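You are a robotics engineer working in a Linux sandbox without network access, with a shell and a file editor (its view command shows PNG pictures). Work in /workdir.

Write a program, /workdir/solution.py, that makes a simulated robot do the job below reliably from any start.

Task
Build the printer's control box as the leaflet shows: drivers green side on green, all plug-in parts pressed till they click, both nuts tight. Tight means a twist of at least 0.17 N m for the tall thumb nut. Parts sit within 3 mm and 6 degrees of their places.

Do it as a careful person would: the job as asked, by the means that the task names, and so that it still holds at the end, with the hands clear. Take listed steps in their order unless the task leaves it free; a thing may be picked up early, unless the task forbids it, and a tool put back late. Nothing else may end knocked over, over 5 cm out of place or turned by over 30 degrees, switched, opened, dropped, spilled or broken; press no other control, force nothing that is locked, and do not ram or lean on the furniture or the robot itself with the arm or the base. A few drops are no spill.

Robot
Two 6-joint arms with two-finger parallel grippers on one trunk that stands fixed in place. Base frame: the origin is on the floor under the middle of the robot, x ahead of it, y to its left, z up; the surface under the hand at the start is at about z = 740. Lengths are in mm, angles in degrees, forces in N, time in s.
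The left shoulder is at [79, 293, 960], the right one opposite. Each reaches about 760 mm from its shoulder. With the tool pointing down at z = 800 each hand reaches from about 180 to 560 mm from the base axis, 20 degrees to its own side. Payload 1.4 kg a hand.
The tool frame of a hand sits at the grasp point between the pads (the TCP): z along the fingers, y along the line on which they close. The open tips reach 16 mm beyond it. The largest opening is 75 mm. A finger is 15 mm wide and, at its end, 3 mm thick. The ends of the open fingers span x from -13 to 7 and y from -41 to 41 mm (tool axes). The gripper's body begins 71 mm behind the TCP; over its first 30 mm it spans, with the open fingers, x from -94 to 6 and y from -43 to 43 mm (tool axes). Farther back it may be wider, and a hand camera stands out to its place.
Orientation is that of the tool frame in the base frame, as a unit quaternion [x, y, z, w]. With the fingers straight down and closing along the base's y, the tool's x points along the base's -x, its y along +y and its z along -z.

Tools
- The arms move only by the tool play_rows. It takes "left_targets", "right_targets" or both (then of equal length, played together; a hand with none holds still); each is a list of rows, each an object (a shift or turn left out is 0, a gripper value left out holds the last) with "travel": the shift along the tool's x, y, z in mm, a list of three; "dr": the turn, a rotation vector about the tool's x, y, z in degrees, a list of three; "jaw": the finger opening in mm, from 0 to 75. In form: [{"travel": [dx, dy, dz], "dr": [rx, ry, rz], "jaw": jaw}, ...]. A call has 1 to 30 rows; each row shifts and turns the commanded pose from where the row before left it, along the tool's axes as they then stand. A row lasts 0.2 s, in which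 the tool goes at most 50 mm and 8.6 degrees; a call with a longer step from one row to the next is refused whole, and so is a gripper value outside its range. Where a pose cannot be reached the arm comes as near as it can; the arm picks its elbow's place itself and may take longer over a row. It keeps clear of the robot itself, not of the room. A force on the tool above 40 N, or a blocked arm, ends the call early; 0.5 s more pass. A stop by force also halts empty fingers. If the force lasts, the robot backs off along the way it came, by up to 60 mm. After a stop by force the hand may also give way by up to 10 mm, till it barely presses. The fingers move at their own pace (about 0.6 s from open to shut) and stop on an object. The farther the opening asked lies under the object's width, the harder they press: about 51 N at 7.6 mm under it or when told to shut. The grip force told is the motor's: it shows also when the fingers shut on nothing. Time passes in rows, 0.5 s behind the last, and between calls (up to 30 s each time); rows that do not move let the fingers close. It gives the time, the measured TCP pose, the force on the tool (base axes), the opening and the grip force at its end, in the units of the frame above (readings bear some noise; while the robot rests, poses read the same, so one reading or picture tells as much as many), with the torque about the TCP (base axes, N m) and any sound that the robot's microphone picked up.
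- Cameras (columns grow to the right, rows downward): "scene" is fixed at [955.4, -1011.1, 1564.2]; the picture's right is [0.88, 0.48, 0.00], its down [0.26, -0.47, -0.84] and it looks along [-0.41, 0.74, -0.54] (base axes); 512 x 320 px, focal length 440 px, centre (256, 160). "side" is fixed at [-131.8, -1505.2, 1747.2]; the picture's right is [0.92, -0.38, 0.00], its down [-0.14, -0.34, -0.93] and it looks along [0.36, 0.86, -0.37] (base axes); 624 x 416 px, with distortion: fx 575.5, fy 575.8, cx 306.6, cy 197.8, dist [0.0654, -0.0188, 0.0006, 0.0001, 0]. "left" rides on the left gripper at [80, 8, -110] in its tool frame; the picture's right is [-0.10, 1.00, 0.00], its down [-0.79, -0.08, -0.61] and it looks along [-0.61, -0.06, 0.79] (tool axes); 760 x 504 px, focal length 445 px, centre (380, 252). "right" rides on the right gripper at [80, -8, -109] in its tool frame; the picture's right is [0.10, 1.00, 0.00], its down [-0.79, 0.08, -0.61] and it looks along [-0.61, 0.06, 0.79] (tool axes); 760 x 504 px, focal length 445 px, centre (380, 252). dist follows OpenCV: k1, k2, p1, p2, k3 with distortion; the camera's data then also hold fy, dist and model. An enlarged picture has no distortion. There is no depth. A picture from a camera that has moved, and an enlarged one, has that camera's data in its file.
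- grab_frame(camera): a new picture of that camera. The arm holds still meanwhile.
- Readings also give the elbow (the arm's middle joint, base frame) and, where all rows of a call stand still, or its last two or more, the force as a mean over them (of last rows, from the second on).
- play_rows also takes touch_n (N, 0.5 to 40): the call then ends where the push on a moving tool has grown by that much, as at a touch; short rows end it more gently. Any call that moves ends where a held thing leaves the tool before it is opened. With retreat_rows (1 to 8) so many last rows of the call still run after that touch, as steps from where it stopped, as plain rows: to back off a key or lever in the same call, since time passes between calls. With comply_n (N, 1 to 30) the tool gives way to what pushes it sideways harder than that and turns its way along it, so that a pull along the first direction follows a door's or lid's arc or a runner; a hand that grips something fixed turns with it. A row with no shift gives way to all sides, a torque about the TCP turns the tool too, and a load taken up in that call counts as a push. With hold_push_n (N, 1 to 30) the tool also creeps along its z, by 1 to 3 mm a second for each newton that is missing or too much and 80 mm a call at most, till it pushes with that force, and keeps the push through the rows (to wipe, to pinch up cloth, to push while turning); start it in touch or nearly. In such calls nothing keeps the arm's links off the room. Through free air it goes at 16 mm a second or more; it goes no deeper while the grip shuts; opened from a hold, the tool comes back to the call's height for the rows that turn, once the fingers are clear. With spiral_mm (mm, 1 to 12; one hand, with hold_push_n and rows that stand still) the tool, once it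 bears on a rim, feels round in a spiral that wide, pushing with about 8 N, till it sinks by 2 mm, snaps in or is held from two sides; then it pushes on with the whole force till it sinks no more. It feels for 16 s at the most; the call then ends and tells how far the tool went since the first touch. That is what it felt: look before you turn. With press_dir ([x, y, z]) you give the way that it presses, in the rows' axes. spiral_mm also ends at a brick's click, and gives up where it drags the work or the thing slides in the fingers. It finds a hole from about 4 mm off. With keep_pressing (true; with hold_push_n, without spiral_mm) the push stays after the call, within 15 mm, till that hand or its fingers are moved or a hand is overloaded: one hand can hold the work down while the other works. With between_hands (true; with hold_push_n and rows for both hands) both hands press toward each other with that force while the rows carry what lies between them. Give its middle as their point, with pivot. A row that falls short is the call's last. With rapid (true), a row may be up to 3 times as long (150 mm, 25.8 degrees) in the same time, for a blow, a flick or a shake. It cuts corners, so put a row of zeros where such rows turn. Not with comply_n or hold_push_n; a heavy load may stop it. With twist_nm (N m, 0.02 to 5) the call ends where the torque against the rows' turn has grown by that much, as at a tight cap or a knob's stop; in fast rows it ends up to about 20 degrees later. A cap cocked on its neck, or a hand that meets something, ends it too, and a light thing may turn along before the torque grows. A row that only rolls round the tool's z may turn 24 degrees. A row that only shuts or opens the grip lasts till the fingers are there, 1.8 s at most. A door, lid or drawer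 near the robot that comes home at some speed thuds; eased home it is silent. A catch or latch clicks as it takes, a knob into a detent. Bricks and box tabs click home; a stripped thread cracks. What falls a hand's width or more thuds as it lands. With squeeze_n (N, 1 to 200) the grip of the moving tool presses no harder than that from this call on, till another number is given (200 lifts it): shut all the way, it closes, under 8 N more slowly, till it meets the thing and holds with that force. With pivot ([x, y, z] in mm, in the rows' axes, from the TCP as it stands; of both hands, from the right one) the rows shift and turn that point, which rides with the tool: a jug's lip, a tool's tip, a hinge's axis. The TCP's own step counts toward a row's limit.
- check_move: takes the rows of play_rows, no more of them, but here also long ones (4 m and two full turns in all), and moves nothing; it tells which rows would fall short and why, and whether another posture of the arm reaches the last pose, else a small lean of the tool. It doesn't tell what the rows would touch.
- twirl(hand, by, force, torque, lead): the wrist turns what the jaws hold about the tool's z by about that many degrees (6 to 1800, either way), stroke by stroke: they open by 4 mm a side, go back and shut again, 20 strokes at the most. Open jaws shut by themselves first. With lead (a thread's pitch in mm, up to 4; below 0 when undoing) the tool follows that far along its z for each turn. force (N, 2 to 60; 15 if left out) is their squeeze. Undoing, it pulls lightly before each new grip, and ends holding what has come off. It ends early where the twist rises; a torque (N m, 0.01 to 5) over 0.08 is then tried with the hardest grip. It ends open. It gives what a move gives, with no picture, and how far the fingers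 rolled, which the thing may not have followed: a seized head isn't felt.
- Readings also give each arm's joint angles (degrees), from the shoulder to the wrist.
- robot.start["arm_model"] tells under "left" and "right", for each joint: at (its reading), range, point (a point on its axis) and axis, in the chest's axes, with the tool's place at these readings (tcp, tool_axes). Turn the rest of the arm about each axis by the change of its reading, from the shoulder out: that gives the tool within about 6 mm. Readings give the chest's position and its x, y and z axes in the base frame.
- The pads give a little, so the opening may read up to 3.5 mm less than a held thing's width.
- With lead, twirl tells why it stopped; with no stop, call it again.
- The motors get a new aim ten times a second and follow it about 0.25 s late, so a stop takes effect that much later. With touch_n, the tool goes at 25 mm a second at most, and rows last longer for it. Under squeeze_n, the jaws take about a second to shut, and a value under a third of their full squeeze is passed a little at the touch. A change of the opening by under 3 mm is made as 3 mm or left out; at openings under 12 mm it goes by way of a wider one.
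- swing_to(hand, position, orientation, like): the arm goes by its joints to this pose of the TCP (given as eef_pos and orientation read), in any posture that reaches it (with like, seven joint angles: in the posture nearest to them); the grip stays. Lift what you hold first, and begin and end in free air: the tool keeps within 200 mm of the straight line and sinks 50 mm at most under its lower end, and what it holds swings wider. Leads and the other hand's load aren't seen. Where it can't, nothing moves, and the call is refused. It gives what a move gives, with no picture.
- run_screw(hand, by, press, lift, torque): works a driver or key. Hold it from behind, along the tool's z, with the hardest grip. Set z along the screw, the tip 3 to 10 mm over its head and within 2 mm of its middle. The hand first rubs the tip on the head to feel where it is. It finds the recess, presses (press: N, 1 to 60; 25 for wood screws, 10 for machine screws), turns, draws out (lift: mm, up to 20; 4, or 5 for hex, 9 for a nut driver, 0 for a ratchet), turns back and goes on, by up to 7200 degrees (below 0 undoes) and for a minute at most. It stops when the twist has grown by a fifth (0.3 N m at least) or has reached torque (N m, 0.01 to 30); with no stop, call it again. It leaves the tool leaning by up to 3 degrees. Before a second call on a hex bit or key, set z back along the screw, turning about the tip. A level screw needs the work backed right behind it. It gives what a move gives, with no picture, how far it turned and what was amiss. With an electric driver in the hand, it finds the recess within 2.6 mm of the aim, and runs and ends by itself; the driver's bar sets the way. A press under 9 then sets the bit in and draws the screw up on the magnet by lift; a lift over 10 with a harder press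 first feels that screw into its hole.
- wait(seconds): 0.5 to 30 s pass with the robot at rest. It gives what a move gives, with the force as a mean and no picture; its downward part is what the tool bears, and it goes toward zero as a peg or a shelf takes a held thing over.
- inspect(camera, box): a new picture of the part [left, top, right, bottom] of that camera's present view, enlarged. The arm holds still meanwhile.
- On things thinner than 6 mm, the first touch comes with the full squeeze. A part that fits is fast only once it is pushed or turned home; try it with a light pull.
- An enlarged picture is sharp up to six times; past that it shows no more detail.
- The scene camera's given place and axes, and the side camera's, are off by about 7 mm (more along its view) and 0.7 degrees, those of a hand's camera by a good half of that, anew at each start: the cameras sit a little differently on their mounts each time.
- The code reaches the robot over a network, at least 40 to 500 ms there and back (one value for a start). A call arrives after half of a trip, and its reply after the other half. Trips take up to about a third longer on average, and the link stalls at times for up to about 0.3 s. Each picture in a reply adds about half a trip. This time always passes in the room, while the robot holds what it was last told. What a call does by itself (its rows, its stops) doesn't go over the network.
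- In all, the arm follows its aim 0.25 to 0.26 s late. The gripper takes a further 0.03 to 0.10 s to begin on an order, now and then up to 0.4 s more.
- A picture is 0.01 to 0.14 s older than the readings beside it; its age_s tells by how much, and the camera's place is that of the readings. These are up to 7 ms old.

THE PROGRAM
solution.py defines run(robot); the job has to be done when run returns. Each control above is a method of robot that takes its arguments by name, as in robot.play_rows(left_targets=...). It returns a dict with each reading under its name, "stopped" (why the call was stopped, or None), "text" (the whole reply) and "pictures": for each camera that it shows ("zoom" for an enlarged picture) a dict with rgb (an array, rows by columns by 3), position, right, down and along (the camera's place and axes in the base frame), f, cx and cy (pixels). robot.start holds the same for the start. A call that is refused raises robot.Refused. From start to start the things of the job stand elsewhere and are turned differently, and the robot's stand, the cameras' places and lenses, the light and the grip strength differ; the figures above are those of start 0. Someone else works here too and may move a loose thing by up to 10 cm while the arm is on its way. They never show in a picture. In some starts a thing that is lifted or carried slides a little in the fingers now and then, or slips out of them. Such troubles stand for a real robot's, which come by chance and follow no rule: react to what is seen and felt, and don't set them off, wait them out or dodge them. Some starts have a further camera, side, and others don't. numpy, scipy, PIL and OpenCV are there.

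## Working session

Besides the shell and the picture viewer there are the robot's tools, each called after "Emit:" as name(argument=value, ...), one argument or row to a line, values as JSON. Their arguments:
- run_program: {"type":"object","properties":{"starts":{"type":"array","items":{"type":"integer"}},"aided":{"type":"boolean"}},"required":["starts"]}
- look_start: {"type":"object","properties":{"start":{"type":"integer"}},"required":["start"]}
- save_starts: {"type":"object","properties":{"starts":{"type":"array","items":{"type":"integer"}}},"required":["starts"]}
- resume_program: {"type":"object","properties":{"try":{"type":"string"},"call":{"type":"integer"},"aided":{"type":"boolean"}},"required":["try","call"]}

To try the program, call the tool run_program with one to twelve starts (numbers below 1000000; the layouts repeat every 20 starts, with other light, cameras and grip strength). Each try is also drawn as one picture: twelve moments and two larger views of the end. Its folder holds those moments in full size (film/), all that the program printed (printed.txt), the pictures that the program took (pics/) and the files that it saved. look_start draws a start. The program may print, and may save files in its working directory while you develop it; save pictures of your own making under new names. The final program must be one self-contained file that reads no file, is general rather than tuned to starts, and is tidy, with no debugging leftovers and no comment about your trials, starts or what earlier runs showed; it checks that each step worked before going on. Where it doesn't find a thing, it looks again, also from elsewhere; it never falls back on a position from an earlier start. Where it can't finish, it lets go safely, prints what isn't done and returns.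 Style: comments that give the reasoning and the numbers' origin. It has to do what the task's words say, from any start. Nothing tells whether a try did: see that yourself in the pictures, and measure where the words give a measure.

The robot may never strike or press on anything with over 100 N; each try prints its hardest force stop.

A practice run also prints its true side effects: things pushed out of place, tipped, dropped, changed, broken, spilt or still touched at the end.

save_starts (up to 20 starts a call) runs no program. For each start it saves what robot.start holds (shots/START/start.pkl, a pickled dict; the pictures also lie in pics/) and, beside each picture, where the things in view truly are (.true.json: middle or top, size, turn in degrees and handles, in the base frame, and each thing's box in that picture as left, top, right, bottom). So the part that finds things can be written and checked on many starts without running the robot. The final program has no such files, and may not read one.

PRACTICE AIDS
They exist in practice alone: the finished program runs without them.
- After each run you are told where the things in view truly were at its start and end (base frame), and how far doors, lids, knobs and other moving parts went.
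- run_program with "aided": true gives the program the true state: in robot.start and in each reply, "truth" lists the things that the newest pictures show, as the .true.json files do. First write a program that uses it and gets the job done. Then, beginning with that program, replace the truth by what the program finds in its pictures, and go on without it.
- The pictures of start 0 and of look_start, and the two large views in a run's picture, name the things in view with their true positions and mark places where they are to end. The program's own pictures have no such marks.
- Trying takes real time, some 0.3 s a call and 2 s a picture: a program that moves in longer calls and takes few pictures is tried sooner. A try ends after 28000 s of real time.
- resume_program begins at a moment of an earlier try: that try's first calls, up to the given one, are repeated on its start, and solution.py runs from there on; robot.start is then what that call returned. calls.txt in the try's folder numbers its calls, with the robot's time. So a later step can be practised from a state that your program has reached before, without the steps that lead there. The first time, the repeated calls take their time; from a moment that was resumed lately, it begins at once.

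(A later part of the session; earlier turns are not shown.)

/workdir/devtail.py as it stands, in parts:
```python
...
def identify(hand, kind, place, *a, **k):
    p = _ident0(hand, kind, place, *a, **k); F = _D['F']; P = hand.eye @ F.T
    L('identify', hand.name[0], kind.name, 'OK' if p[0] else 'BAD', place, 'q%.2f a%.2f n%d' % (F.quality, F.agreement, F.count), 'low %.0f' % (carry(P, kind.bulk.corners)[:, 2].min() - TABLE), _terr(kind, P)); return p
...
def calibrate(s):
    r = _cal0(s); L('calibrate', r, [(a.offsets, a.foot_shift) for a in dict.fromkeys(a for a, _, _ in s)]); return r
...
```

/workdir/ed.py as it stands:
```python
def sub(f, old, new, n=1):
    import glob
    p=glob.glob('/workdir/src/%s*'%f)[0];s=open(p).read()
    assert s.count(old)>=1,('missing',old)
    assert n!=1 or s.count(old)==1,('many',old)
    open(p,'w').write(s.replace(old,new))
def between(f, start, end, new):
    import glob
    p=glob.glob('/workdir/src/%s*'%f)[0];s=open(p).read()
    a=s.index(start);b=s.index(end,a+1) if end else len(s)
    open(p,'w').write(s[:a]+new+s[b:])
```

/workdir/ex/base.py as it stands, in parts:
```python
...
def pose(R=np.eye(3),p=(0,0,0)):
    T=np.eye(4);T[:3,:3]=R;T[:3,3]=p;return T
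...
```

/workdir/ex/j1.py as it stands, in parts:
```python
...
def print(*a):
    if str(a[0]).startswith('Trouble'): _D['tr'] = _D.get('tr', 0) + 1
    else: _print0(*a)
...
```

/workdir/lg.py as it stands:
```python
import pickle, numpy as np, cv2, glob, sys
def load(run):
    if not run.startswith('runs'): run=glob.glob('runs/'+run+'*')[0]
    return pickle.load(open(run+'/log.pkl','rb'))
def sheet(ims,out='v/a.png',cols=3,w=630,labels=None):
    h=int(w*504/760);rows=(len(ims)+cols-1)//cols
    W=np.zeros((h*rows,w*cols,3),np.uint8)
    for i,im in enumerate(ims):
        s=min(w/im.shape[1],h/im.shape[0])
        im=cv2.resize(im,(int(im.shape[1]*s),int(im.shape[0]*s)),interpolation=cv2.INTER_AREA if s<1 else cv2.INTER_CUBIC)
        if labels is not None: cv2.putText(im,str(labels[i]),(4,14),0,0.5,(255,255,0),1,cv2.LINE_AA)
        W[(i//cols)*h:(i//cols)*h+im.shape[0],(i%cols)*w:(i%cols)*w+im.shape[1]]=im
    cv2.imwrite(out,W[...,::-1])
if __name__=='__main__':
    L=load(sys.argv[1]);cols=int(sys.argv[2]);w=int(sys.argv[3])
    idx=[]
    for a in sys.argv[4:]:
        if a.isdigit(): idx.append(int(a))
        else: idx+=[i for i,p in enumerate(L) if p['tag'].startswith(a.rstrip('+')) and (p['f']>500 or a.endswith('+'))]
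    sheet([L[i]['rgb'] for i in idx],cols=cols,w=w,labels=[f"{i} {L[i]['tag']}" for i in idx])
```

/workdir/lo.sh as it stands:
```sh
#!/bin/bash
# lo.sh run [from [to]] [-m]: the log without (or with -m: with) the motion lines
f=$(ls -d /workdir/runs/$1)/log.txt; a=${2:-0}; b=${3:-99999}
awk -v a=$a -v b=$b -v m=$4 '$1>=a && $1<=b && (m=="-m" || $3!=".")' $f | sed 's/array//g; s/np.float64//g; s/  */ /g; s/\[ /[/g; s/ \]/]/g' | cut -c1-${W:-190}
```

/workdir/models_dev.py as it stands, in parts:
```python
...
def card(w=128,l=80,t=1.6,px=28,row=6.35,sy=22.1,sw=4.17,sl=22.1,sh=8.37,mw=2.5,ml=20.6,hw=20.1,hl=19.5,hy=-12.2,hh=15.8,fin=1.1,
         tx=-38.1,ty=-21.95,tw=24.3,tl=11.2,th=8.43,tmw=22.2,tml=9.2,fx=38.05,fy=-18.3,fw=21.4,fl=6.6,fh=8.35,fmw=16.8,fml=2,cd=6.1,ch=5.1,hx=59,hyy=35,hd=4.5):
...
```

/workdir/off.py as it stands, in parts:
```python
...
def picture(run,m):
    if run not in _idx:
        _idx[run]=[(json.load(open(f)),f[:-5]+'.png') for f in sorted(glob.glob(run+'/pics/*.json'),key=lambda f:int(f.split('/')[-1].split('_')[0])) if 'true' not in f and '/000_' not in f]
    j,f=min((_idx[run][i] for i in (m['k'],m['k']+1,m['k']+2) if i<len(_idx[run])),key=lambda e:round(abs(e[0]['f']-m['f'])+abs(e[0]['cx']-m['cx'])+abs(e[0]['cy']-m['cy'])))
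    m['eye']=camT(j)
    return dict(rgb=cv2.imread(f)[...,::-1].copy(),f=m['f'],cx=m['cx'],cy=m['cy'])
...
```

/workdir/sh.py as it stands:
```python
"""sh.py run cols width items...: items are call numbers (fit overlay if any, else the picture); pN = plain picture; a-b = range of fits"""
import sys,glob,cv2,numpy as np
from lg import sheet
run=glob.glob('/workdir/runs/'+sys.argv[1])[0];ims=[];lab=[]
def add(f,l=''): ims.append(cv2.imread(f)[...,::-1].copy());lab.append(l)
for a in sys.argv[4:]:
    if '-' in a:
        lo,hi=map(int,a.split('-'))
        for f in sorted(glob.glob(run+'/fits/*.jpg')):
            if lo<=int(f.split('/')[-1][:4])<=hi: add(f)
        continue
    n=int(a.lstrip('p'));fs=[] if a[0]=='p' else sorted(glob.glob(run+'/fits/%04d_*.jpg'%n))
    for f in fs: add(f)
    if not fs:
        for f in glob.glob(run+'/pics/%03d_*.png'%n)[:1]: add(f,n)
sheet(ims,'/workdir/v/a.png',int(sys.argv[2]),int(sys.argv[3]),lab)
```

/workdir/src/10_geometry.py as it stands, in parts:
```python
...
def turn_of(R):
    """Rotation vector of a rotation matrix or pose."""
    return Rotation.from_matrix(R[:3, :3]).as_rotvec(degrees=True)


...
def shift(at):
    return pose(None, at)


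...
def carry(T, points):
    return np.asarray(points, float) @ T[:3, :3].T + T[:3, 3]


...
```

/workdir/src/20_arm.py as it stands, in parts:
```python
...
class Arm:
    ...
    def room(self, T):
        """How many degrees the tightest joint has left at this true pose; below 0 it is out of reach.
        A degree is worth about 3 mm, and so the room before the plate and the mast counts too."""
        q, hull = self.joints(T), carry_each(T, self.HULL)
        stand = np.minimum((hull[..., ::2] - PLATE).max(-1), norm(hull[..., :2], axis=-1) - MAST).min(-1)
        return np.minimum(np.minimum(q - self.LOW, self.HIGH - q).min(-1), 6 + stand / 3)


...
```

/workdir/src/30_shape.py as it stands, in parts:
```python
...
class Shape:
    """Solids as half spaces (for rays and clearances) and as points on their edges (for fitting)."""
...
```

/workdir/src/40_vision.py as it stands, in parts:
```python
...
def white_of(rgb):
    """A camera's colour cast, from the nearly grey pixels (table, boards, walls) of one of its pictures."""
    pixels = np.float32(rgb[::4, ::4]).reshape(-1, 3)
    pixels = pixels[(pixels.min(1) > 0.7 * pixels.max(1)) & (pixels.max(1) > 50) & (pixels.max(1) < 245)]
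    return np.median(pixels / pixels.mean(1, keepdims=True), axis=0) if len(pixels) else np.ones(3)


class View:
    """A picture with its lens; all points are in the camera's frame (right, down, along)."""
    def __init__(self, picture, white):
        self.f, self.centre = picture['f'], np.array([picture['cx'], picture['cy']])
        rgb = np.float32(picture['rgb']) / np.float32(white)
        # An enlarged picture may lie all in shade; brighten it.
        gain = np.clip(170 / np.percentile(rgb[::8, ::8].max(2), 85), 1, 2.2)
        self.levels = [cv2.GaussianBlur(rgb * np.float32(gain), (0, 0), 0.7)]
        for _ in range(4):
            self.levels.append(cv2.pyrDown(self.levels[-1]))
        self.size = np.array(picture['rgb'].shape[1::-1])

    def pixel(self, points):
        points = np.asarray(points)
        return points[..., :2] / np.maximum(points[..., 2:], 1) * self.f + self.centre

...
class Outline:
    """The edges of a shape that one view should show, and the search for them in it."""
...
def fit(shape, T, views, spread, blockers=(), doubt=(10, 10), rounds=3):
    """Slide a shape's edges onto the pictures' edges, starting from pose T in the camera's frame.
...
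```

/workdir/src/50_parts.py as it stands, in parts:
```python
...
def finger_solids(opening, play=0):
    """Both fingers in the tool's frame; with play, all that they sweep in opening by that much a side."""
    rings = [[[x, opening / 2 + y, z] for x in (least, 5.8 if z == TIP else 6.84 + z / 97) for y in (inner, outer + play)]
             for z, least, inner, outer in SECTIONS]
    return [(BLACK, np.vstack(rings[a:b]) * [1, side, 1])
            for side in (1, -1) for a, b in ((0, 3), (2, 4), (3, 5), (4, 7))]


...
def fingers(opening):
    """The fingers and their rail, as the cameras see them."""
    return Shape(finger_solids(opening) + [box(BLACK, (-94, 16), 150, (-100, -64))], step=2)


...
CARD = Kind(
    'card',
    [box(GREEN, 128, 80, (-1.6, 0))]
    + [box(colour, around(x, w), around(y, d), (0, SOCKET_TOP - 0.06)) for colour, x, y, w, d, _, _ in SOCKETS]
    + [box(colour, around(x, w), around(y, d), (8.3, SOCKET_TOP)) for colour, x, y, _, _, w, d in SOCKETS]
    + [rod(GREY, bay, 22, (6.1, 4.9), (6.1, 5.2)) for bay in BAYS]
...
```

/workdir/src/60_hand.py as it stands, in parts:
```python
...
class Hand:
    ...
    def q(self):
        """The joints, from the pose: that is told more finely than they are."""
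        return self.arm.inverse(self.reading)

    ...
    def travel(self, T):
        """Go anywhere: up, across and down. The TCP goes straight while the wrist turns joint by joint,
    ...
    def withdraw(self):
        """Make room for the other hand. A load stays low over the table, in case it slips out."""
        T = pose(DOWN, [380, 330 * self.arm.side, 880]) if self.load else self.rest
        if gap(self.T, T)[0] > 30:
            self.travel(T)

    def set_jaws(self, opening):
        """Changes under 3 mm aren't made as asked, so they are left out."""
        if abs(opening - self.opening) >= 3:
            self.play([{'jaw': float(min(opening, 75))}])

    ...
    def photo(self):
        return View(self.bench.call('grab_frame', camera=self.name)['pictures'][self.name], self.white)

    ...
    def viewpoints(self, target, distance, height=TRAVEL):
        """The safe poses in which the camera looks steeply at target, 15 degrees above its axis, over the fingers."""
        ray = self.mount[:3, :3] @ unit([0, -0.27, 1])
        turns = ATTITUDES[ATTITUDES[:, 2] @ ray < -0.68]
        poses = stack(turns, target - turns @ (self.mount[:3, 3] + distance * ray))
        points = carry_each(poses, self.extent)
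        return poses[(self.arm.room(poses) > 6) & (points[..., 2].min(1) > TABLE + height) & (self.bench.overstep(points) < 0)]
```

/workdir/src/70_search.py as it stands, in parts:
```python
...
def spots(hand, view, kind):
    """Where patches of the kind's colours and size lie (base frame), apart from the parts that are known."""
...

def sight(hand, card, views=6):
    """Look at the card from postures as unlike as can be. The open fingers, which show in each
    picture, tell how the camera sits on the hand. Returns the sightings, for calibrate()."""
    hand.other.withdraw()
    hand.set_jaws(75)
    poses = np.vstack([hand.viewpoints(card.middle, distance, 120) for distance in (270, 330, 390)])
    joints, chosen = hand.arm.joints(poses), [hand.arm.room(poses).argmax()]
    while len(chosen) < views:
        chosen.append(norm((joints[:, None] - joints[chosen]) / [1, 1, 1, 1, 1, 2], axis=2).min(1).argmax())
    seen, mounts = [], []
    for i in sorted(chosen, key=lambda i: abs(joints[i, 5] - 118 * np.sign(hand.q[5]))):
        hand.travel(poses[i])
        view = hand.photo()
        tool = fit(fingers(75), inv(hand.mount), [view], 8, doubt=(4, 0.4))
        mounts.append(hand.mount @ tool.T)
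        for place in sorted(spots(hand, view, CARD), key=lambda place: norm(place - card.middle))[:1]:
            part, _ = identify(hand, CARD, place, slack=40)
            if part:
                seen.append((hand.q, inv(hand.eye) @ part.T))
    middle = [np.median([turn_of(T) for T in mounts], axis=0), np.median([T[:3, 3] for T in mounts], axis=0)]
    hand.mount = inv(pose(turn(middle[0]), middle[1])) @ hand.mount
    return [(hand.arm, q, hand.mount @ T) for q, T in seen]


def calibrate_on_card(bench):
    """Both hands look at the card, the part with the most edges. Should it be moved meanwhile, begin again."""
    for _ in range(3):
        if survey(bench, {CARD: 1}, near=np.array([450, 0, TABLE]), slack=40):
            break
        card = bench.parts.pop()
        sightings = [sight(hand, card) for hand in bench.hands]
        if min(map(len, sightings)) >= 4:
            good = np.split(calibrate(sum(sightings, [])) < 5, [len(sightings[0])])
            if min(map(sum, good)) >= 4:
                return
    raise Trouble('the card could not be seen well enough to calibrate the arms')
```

```bash
cd /workdir && export OMP_NUM_THREADS=1 && cat > mt2.py <<'E'
from dev import *
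import json,sys
def hand_views(run,s,name):
    st=pickle.load(open('shots/%d/start.pkl'%s,'rb'))
    p=st['pictures'][name];R=pose(Rotation.from_quat(st[name+'_orientation']).as_matrix(),st[name+'_eef_pos'])
    m0=inv(R)@pose(Rotation.from_matrix(np.c_[p['right'],p['down'],p['along']]).as_matrix(),p['position'])
    vs=[]
    for f in sorted(glob.glob('runs/%s/pics/*_%s.png'%(run,name)),key=lambda f:int(f.split('/')[-1].split('_')[0]))[1:8]:
        rgb=cv2.imread(f)[...,::-1].copy();v=View(dict(rgb=rgb,f=p['f'],cx=p['cx'],cy=p['cy']),white_of(p['rgb']));v.rgb=rgb;vs.append(v)
    return m0,vs
def draw(v,T):
    im=np.uint8(255*(v.rgb/255)**.55);o=Outline(fingers(75),T,v,[],3000)
    for u in v.pixel(carry(T,o.points)): cv2.circle(im,(int((u[0]-.5)*16),int((u[1]-.5)*16)),14,(255,0,255),-1,cv2.LINE_AA,4)
    return im
if __name__=='__main__':
    ims=[]
    for s,name,ks in ((1,'right',(1,3)),(3,'right',(1,3))):
        m0,vs=hand_views('022_start%d'%s,s,name)
        ims.append(np.hstack([draw(vs[k],fit(fingers(75),inv(m0),[vs[k]],8,doubt=(4,.4)).T) for k in ks]))
    cv2.imwrite('v/a.png',np.vstack(ims)[...,::-1])
E
python mt2.py
```

```text
(no output)
```

View /workdir/v/a.png

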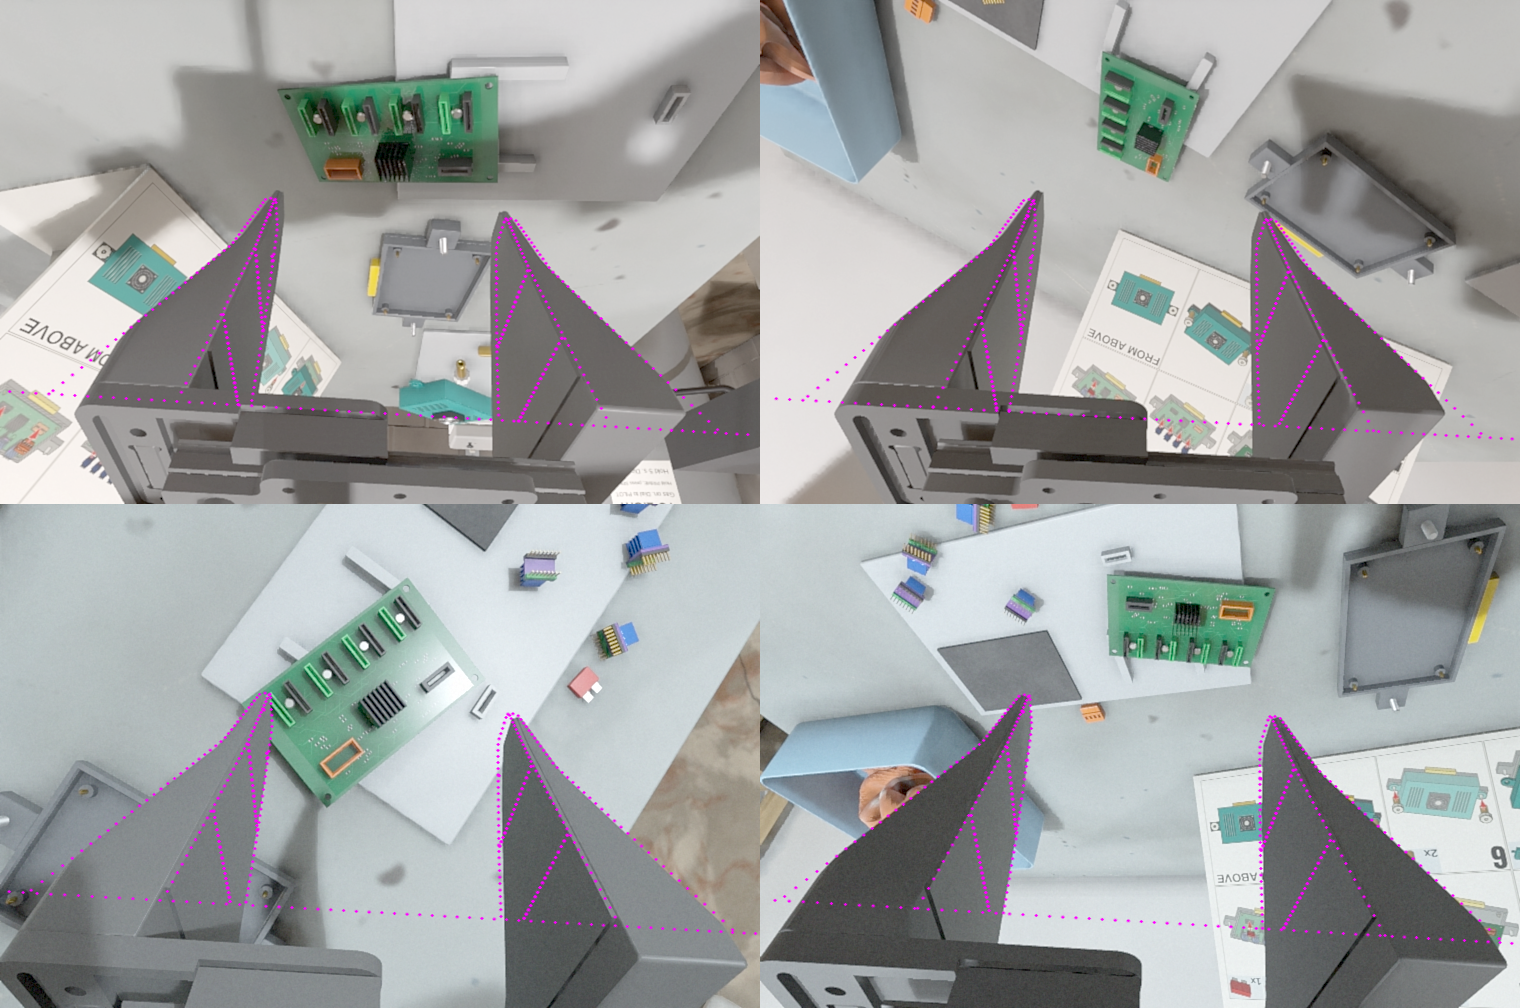

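```bash
cd /workdir && export OMP_NUM_THREADS=1 && sed -n 20,103p src/30_shape.py
```

```text
def rod(colour, x, y, *rings, sides=16):
    """An upright round solid through rings of (diameter, z)."""
    a = np.linspace(0, 2 * np.pi, sides, endpoint=False)
    return colour, np.vstack([np.c_[x + d / 2 * np.cos(a), y + d / 2 * np.sin(a), 0 * a + z]
                              for d, z in rings])


def around(middle, width):
    return middle - width / 2, middle + width / 2


class Shape:
    """Solids as half spaces (for rays and clearances) and as points on their edges (for fitting)."""

    def __init__(self, solids, step=1.0, upright=False):
        self.solids, self.upright = solids, upright
        planes, colours, self.first, marks = [], [], [], []
        for colour, corners in solids:
            hull = ConvexHull(corners)
            _, keep, face = np.unique(hull.equations.round(4) + 0.0, axis=0,
                                      return_index=True, return_inverse=True)
            face = face.ravel() + len(planes)
            self.first.append(len(planes))
            planes += list(hull.equations[keep])
            colours += [colour] * len(keep)
            for i, k in itertools.product(range(len(face)), range(3)):
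                j = hull.neighbors[i, k]
                if i < j and face[i] != face[j]:
                    a, b = corners[np.delete(hull.simplices[i], k)]
                    length = norm(b - a)
                    n = max(1, round(length / step))
                    marks += [[*(a + (b - a) * (m + 0.5) / n), *(b - a) / length,
                               face[i], face[j], min(1, length / step)] for m in range(n)]
        self.planes = np.array(planes, np.float32)
        self.colours = np.array(colours + [UNKNOWN])
        self.owner = np.searchsorted(self.first, np.arange(len(planes)), side='right') - 1
        marks = np.array(marks)
        self.points, self.tangents, self.weights = marks[:, :3], marks[:, 3:6], marks[:, 8]
        self.faces = marks[:, 6:8].astype(int)
        self.corners = np.vstack([corners for _, corners in solids])
        self.middle = (self.corners.min(0) + self.corners.max(0)) / 2
        self.radius = norm(self.corners - self.middle, axis=1).max()

    def cast(self, origin, rays):
        """For each ray the distance (in ray lengths) to the first face and its number, -1 for none."""
        slope = self.planes[:, :3] @ np.asarray(rays, np.float32).T
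        slope[slope == 0] = 1e-9
        t = -(self.planes @ np.float32([*origin, 1]))[:, None] / slope
        entry = np.where(slope < 0, t, -np.inf)
        near = np.maximum.reduceat(entry, self.first)
        far = np.minimum.reduceat(np.where(slope > 0, t, np.inf), self.first)
        near[(near > far) | (near <= 0)] = np.inf
        solid, depth = near.argmin(0), near.min(0)
        face = np.where(self.owner[:, None] == solid, entry, -np.inf).argmax(0)
        return depth, np.where(np.isfinite(depth), face, -1)

    def clearance(self, points):
        """How far each point lies outside the shape (a lower bound; below 0 inside)."""
        height = self.planes[:, :3] @ np.float32(points).T + self.planes[:, 3:]
        return np.maximum.reduceat(height, self.first).min(0)

    def edges(self, eye, pixel):
        """The edge points that show from eye: their numbers, the colours on both sides, and which
        side is the brighter (+1 the second, -1 the first, 0 not known).

        The sides are told by two rays, 1.5 pixels (of this angle, in radians) either way. The light
        comes from above, so on an upright shape a top is brighter than a wall of the same colour.
        """
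        rays = self.points - eye
        normals = self.planes[self.faces, :3]
        facing = np.einsum('nkj,nj->nk', normals, rays) < 0
        sharp = np.einsum('nj,nj->n', normals[:, 0], normals[:, 1]) < 0.6
        ids = np.flatnonzero(facing.any(1) & (sharp | ~facing.all(1)))
        rays = rays[ids]
        side = np.cross(rays, self.tangents[ids])
        side *= (1.5 * pixel * norm(rays, axis=1) / (norm(side, axis=1) + 1e-9))[:, None]
        depth, face = self.cast(eye, np.vstack([rays, rays - side, rays + side]))
        depth, face = depth.reshape(3, -1), face.reshape(3, -1)
        one, other = self.colours[face[1]], self.colours[face[2]]
        flush = (one == other) & (np.abs(self.planes[face[1]] - self.planes[face[2]]).max(1) < 0.05)
        shows = (depth[0] > 1 - 0.15 / norm(rays, axis=1)) & ~flush
        top = self.planes[face, 2] > 0.9
        brighter = (top[2] * 1 - top[1]) * (one == other) * (face[1:] >= 0).all(0) * self.upright
        return ids[shows], one[shows], other[shows], brighter[shows]
```

```bash
cd /workdir && export OMP_NUM_THREADS=1 && cat > mt3.py <<'E'
from mt2 import *
import time
SH=Shape(finger_solids(75),step=1)
SH.weights=SH.weights*(SH.points[:,2]>-35)*((np.abs(SH.tangents[:,2])>.1)|(SH.points[:,2]>15))
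def mfit(m0,vs,white=np.ones(3)):
    rgb=np.median([v.rgb for v in vs],axis=0);v=View(dict(rgb=rgb,f=vs[0].f,cx=380,cy=252),white_of(rgb));v.rgb=rgb
    fs=[fit(SH,shift([0,y,z])@inv(m0),[v],8,doubt=(10,.3)) for z in range(-18,19,6) for y in (-6,0,6)]
    fs.sort(key=lambda f:-f.quality);return fs,v
def draw2(v,T):
    im=cv2.resize(np.uint8(255*(v.rgb/255)**.55),None,fx=2,fy=2,interpolation=cv2.INTER_CUBIC);o=Outline(SH,T,v,[],3000)
    for u,w in zip(v.pixel(carry(T,o.points))*2,o.weights): cv2.circle(im,(int((u[0]-.5)*16),int((u[1]-.5)*16)),10,(255,0,255) if w else (0,200,0),-1,cv2.LINE_AA,4)
    return im[320:900,60:1460]
if __name__=='__main__':
  ims=[]
  for s in (0,1,2,3,4,5,6,8):
    for name in ('left','right'):
        m0,vs=hand_views('022_start%d'%s,s,name);t=time.time()
        fs,v=mfit(m0,vs[:6]);t=time.time()-t
        e=lambda f:carry(m0@f.T,12*Z)-12*Z
        print(s,name[0],e(fs[0]),turn_of(m0@fs[0].T),'q%.2f'%fs[0].quality,'same',sum(norm(e(f)-e(fs[0]))<.5 for f in fs),'next %.2f'%max([f.quality for f in fs if norm(e(f)-e(fs[0]))>1]+[0]),'halves',e(mfit(m0,vs[:3])[0][0])-e(fs[0]),e(mfit(m0,vs[3:6])[0][0])-e(fs[0]),'%.1fs'%t)
        if (s,name) in((1,'right'),(3,'right')): ims.append(draw2(v,fs[0].T))
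  cv2.imwrite('v/a.png',np.vstack(ims)[...,::-1])
E
python mt3.py
```

```text
0 l [ 0.03  0.79 -1.13] [ 0.17  0.02 -0.13] q0.69 same 21 next 0.00 halves [-0.    0.01  0.13] [-0.04  0.02  0.09] 3.5s
0 r [-2.85  0.81 -3.79] [ 0.05 -0.03 -0.03] q0.72 same 21 next 0.00 halves [ 0.02 -0.03 -0.08] [-0.06  0.01  0.07] 3.4s
1 l [-0.75  0.51 -2.61] [-0.01 -0.04  0.  ] q0.71 same 21 next 0.00 halves [ 0.03 -0.03  0.18] [-0.05 -0.02  0.24] 3.6s
1 r [-9.52  4.48  9.05] [-0.12  0.01  0.12] q0.71 same 21 next 0.00 halves [ 0.02 -0.04 -0.02] [-0.02 -0.01 -0.07] 3.7s
2 l [ 4.72 -0.2   0.04] [ 0.05  0.03 -0.01] q0.71 same 21 next 0.00 halves [-0.04 -0.03  0.25] [-0.02 -0.03  0.03] 3.3s
2 r [-6.26 -3.49  2.48] [ 0.07  0.03 -0.06] q0.72 same 21 next 0.00 halves [ 0.02  0.   -0.04] [-0.07  0.05  0.16] 3.3s
3 l [-0.23 -0.07 -2.86] [ 0.03 -0.04 -0.02] q0.70 same 21 next 0.00 halves [ 0.09 -0.01 -0.06] [-0.01  0.05 -0.01] 3.8s
3 r [ 1.7   2.51 -8.65] [-0.19  0.02  0.08] q0.66 same 21 next 0.00 halves [ 0.13  0.04 -0.23] [ 0.1  -0.06 -0.06] 3.4s
4 l [-6.98  0.05 -0.34] [ 0.03 -0.03  0.01] q0.76 same 21 next 0.00 halves [-0.04 -0.01  0.14] [ 0.04  0.01 -0.11] 3.1s
4 r [ 1.81 -0.61 -1.05] [-0.03  0.03  0.02] q0.72 same 21 next 0.00 halves [ 0.01 -0.03 -0.05] [0.01 0.   0.  ] 3.5s
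5 l [-0.39 -0.89 -0.32] [ 0.02 -0.   -0.01] q0.74 same 21 next 0.00 halves [ 0.03  0.   -0.02] [-0.06 -0.01  0.02] 3.5s
5 r [-0.15  1.41 -6.35] [ 0.18  0.   -0.14] q0.66 same 21 next 0.00 halves [-0.09 -0.01  0.16] [-0.07 -0.03  0.05] 3.0s
6 l [-0.53 -0.58 -0.13] [-0.03 -0.02  0.01] q0.68 same 21 next 0.00 halves [-0.07  0.01  0.13] [-0.15  0.    0.07] 3.2s
6 r [-4.01  1.18  0.17] [-0.08  0.01  0.04] q0.69 same 21 next 0.00 halves [-0.04  0.03  0.07] [ 0.06  0.03 -0.12] 3.6s
8 l [ 9.03  1.28 -1.19] [-0.08  0.01  0.03] q0.71 same 19 next 0.28 halves [-0.06 -0.06  0.36] [-0.02  0.02  0.01] 3.5s
8 r [ 1.35 -1.44 -8.18] [ 0.01 -0.    0.02] q0.77 same 21 next 0.00 halves [ 0.01 -0.03 -0.05] [ 0.01  0.01 -0.02] 3.1s
```

View /workdir/v/a.png

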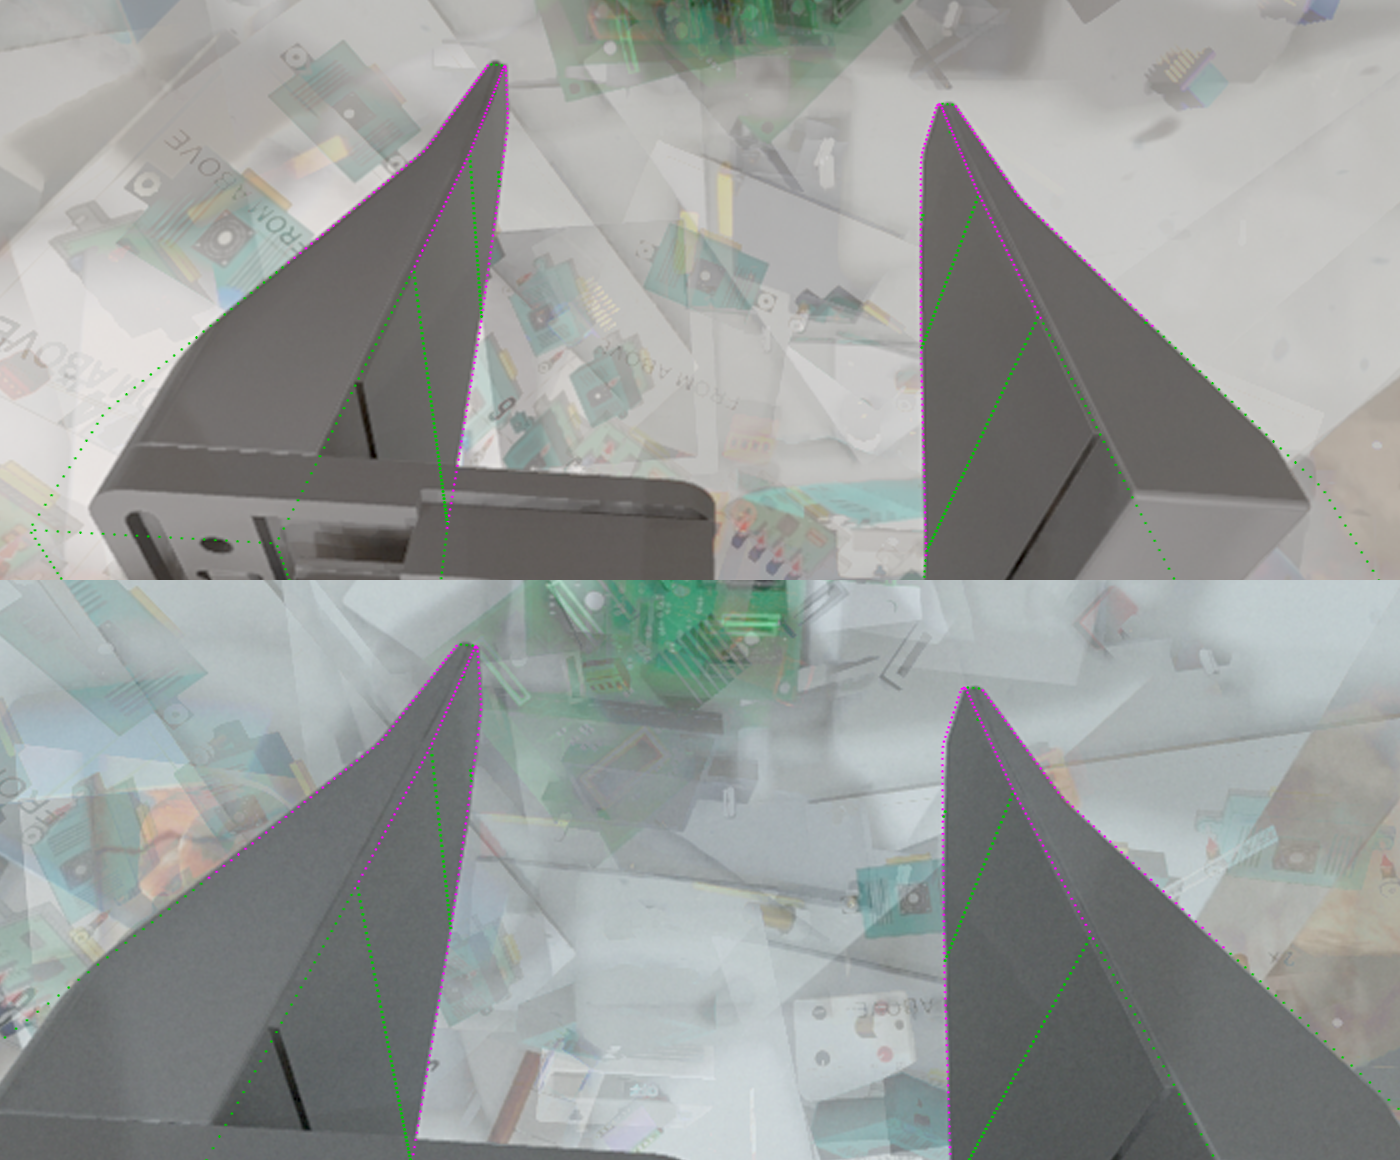

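```bash
cd /workdir && export OMP_NUM_THREADS=1 && cp -r src /tmp/src_ctx8a && python - <<'E'
from ed import *
between('70','def sight(','def calibrate_on_card','''def fit_mount(hand, views):
    """Find how the camera sits on the hand; along its view that may be 15 mm from what is told. In the
    median of several pictures the background fades, and the front half of the open fingers stays sharp."""
    view = View(dict(views[0].picture, rgb=np.median([view.picture['rgb'] for view in views], axis=0)), hand.white)
    shape = Shape(finger_solids(75))
    shape.weights *= (shape.points[:, 2] > -35) & (np.abs(shape.tangents[:, 2]) > 0.1)
    fits = [fit(shape, shift([0, y, z]) @ inv(hand.mount), [view], 8, doubt=(10, 0.3)) for y in (-6, 0, 6) for z in (-12, 0, 12)]
    hand.mount = inv(max(fits, key=lambda found: found.quality).T)


def sight(hand, card, count=6):
    """Look at the card from postures as unlike as can be. Returns the sightings, for calibrate()."""
    hand.other.withdraw()
    hand.set_jaws(75)
    poses = np.vstack([hand.viewpoints(card.middle, distance, 120) for distance in (270, 330, 390)])
    joints, chosen = hand.arm.joints(poses), [hand.arm.room(poses).argmax()]
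    while len(chosen) < count:
        chosen.append(norm((joints[:, None] - joints[chosen]) / [1, 1, 1, 1, 1, 2], axis=2).min(1).argmax())
    seen, views = [], []
    for i in sorted(chosen, key=lambda i: abs(joints[i, 5] - 118 * np.sign(hand.q[5]))):
        hand.travel(poses[i])
        views.append(hand.photo())
        for place in sorted(spots(hand, views[-1], CARD), key=lambda place: norm(place - card.middle))[:1]:
            part, _ = identify(hand, CARD, place, slack=40)
            if part:
                seen.append((hand.q, inv(hand.eye) @ part.T))
    fit_mount(hand, views)
    return [(hand.arm, q, hand.mount @ T) for q, T in seen]


''')
sub('40',"        self.f, self.centre = picture['f'],","        self.picture, self.f, self.centre = picture, picture['f'],")
E
python - <<'E'
from mt3 import *
import types
for s,name in ((1,'right'),(8,'left'),(8,'right'),(3,'right')):
    m0,vs=hand_views('022_start%d'%s,s,name);h=types.SimpleNamespace(mount=m0,white=white_of(vs[0].rgb));fit_mount(h,vs[:6]);print(carry(m0@inv(h.mount),12*Z)-12*Z)
E
W=170 ./lo.sh 022_start4 458 486 -m
```

```text
[-9.52  4.44  8.99]
[ 8.98  1.26 -1.03]
[ 1.34 -1.44 -8.17]
[ 1.71  2.46 -8.61]
 458 804 measure l motor driver OK q0.48 a0.81 n532 moved(tool) [-0.5 -1. -2.1] [-0.4 0.1 -0.1] vs truth [-0.1 -0.5 -0.5] yaw -91/-91 tilt 1/0 v1.56
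 458 804 sits motor driver 0.1 0.4 [-0. -0.1 -0.] [0. 0.2 0.3]
 458 804 == checkpoint 458 done 5
 458 804 pick terminal block 24.8 right [573.5 -182.1 737.3] w22 pad[-0. -0.9 0.] a+90
 459 818 . l 15 d [159.2 331.1 -139.4] at [248.8 438.1 966.2] F [-1. 0.4 -1.7] w 21.0 
 460 823 . r 23 d [-61.3 346.4 176.] at [562.8 -182.7 798.] F [-0.3 0.3 0.7] w 28.5 
 461 824 . r 2 d [0.7 1.1 2.5] at [564.8 -181.5 793.7] F [1.3 -0.4 0.3] w 28.5 
 462 825 . r 2 d [-0.6 -0.5 -2.] at [564. -182.4 793.1] F [0.9 0.5 -0.7] w 28.5 
 463 825 measure r terminal block OK q0.62 a0.93 n274 moved(tool) [0.6 -1.2 -4.] [0. 0.2 0.3] vs truth [1.9 -1.4 -3.9] yaw -3/177 tilt 90/90 
 464 827 . r 2 d [1.3 -0.3 14.5] at [564.9 -181.2 782.2] F [-0.7 0.2 0.3] w 28.5 
 465 828 . r 2 d [-0.2 -0. 3.6] at [565. -182.2 776.] F [1.9 0.4 -1.1] w 28.5 
 466 828 measure r terminal block OK q0.48 a0.92 n275 moved(tool) [-1.1 0.2 -0.5] [-0.2 -0. 0.] vs truth [2. -2.5 -3.4] yaw -3/177 tilt 90/90 
 467 830 . r 2 d [-0. 0.9 12.] at [567.4 -182.6 765.4] F [-0.9 -0.7 0.5] w 28.5 
 468 830 . r 2 d [0.2 -0.3 1.2] at [567.4 -182.6 765.4] F [-1.1 -0.2 -0.1] w 28.5 
 469 830 measure r terminal block OK q0.48 a0.91 n274 moved(tool) [0. -0.4 0.6] [0.5 0. 0.2] vs truth [1.6 -2.4 -4.] yaw -4/177 tilt 90/90 
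 470 832 . r 2 d [0.3 -0.4 6.7] at [567.6 -183.4 761.3] F [-2.3 -0.7 5.2] w 28.5 
 471 833 . r 2 d [1. -0.2 2.6] at [566.9 -181.3 760.9] F [-2.7 -1.6 8.] w 28.5 
 472 834 . r 5 d [-1. -1.1 -45.] at [561.8 -181.7 797.1] F [1.4 -0.5 -0.9] w 28.5 
 472 834 TROUBLE something is in the way beside the terminal block
 472 834 pick terminal block 36.0 right [571.6 -182.4 741.] w22 pad[-0. -0.7 9.5] a-90
 473 841 . r 30 d [-7.5 -40.9 -32.7] at [568.5 -169.6 833.6] F [-1.1 -0.6 0.1] w 28.5 
 474 842 . r 2 d [-0.7 2.5 27.1] at [567.3 -170.2 804.] F [-2.7 -0.6 0.4] w 28.5 
 475 843 . r 2 d [1.4 -1. 2.] at [569.1 -171. 802.5] F [-2. -0.4 0.7] w 28.5 
 476 843 measure r terminal block OK q0.72 a0.97 n271 moved(tool) [-0.8 -0.2 0.5] [1.4 -0.1 -0.3] vs truth [1.9 -1.6 -4.5] yaw -3/177 tilt 90/90 
 477 846 . r 3 d [-0.8 1.2 21.9] at [570. -170.2 778.6] F [1.2 0.7 -1.] w 28.5 
 478 847 . r 2 d [0.5 -0.8 -2.] at [572. -170.3 781.] F [-1.8 -1. -1.] w 28.5 
 479 847 measure r terminal block OK q0.68 a0.97 n271 moved(tool) [0.2 -0. -0.4] [-0.4 -0.3 -0.2] vs truth [1.9 -1.8 -4.1] yaw -3/177 tilt 89/90 
 480 848 . r 2 d [0.3 1.1 14.7] at [573.4 -170.7 767.7] F [-2.8 -0.6 0.7] w 28.5 
 481 849 . r 2 d [0.1 0.7 1.4] at [573.9 -172.6 766.8] F [-1.7 -1.1 0.6] w 28.5 
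 482 849 measure r terminal block OK q0.65 a0.97 n264 moved(tool) [0.5 0.2 0.2] [-0.4 -0. -0.] vs truth [1.7 -2.2 -4.3] yaw -3/177 tilt 89/90 
 483 850 . r 2 d [-1.5 1. 5.6] at [573.1 -171.2 765.1] F [-2.2 0.2 2.7] w 28.5 
 484 851 . r 2 d [-0. 0. 4.] at [573.1 -172.8 764.2] F [-1.7 0.6 7.6] w 28.5 
 485 853 . r 5 d [1.2 0.9 -45.] at [568.5 -173.6 798.5] F [0.8 0.1 -1.3] w 28.5 
 485 853 TROUBLE something is in the way beside the terminal block
 485 853 pick terminal block 41.8 right [571.7 -182.2 740.7] w22 pad[-0. -2. 0.] a+75
 486 860 . r 30 d [14.6 60. -33.4] at [561.3 -166.1 832.3] F [-1.9 -1. -0.1] w 28.5 
```

```bash
cd /workdir && python sh.py 022_start4 3 500 463 469 476 482 500-530
```

```text
(no output)
```

View /workdir/v/a.png

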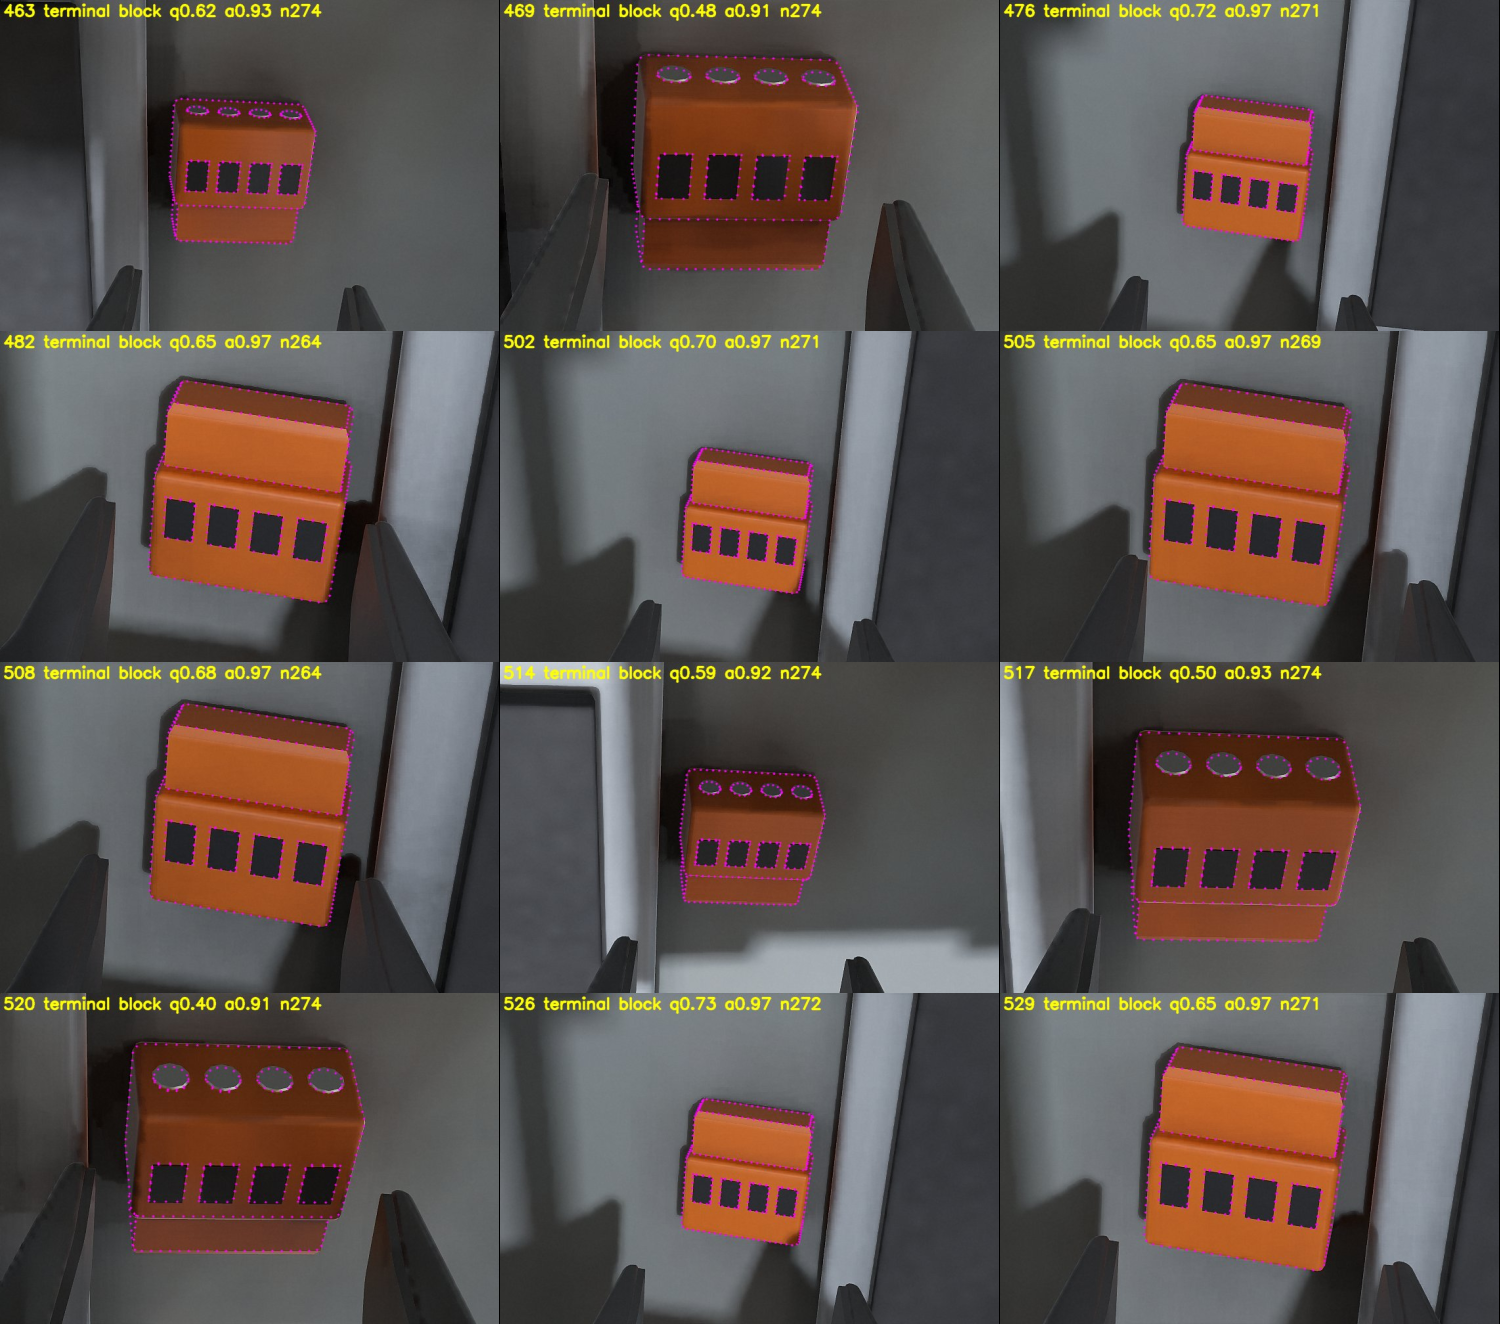

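```bash
cd /workdir && W=170 ./lo.sh 022_start2 140 171 -m | awk 'NR<12 || NR>30'; W=150 ./lo.sh 022_start2 171 330 | grep -v identify | cut -c1-140 | awk 'NR<14 || NR>48'
```

```text
 140 333 measure l card OK q0.51 a0.91 n646 moved(tool) [-0.1 -0.6 -0.7] [0.1 -0.1 0.1] vs truth [0.7 -3.2 -2.6] yaw 102/102 tilt 0/0 
 140 333 sits card 0.8 0.2 [0.5 -0.2 0.5] [-0.1 -0.1 -0.1]
 140 333 == checkpoint 140 done 1
 140 333 pick motor driver 16.2 left [386.9 -239.6 756.3] w15 pad[-0. 0.4 0.4] a+135
 141 349 . l 29 d [-112.6 -225. 115.] at [389.9 -204.5 810.1] F [1. -0.7 -0.2] w 28.2 
 142 350 . l 1 d [0 0 0] [23.45] at [390.2 -204.2 809.9] F [0.1 0.1 0.3] w 23.1 
 143 352 . l 2 d [1.7 -1.9 3.3] at [387.6 -205.7 804.6] F [0.9 -2.2 -0.6] w 23.1 
 144 353 . l 2 d [-0.8 0.3 -1.8] at [388.3 -205.7 805.4] F [1.5 -2.7 -0.4] w 23.1 
 145 353 measure l motor driver OK q0.42 a0.77 n739 moved(tool) [-2.3 -1.4 -3.3] [-0.5 -0.2 0.9] vs truth [0.7 -8.6 3.2] yaw -13/-13 tilt 179/180 v0.27
 146 358 . l 2 d [-2.5 -3. 16.5] at [383. -218.6 800.5] F [-0.2 0.8 1.6] w 23.1 
 147 359 . l 2 d [3.4 -0.2 3.2] at [381.6 -218.5 795.1] F [-2.2 0.8 0.1] w 23.1 
 168 411 . r 3 d [14.3 -21.3 -1.7] at [439.4 6.5 840.1] F [1.3 1.2 1.3] w 21.3 right hand out of reach, approached as far as the arm can: row 1 (row 1: joint 4, 6 at its 
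 169 412 . r 3 d [14.3 -21.3 -1.7] at [442.5 6.7 845.4] F [1.3 0.6 0.] w 21.3 right hand out of reach, approached as far as the arm can: row 1 (row 1: joint 4, 6 at its e
 170 413 . r 5 d [-2.2 3.7 -45.] at [439.3 -1.8 850.1] F [0.3 -0.4 -0.3] w 21.3 right hand out of reach, approached as far as the arm can: row 2 (row 2: joint 4, 6 at its
 170 413 TROUBLE the right hand does not get to the motor driver
 171 415 . l 4 d [9.9 -12.7 -19.1] at [447.2 63.4 978.6] F [0. -0.3 -0.2] w 14.7 
 173 416 holding w15 pad[0. 2. 1.4] a+135 finish inf onward 18.2
 173 416 pass 21.2 w14 pad[0. 0. 12.] a-15 [448.1 64.9 953.] [-1. -66.8 -74.4]
 185 466 TROUBLE the right hand does not get to the motor driver
 188 469 holding w15 pad[0. 2.1 1.5] a+135 finish inf onward 24.3
 188 469 pass 27.3 w14 pad[0. 0. 12.] a-15 [448.1 64.9 953.] [-1. -66.8 -74.4]
 199 517 TROUBLE the right hand does not get to the motor driver
 202 519 holding w15 pad[0.1 2. 1.5] a+135 finish inf onward 30.2
 202 519 pass 33.3 w14 pad[0. 0. 12.] a-15 [448.1 64.9 953.] [-1. -66.8 -74.4]
 213 565 TROUBLE the right hand does not get to the motor driver
 216 568 holding w15 pad[0.1 2.1 1.5] a+135 finish inf onward 36.3
 216 568 pass 39.4 w14 pad[0. 0. 12.] a-15 [448.1 64.9 953.] [-1. -66.8 -74.4]
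 227 618 TROUBLE the right hand does not get to the motor driver
 230 621 holding w15 pad[0.1 2. 1.5] a+135 finish inf onward 42.2
```

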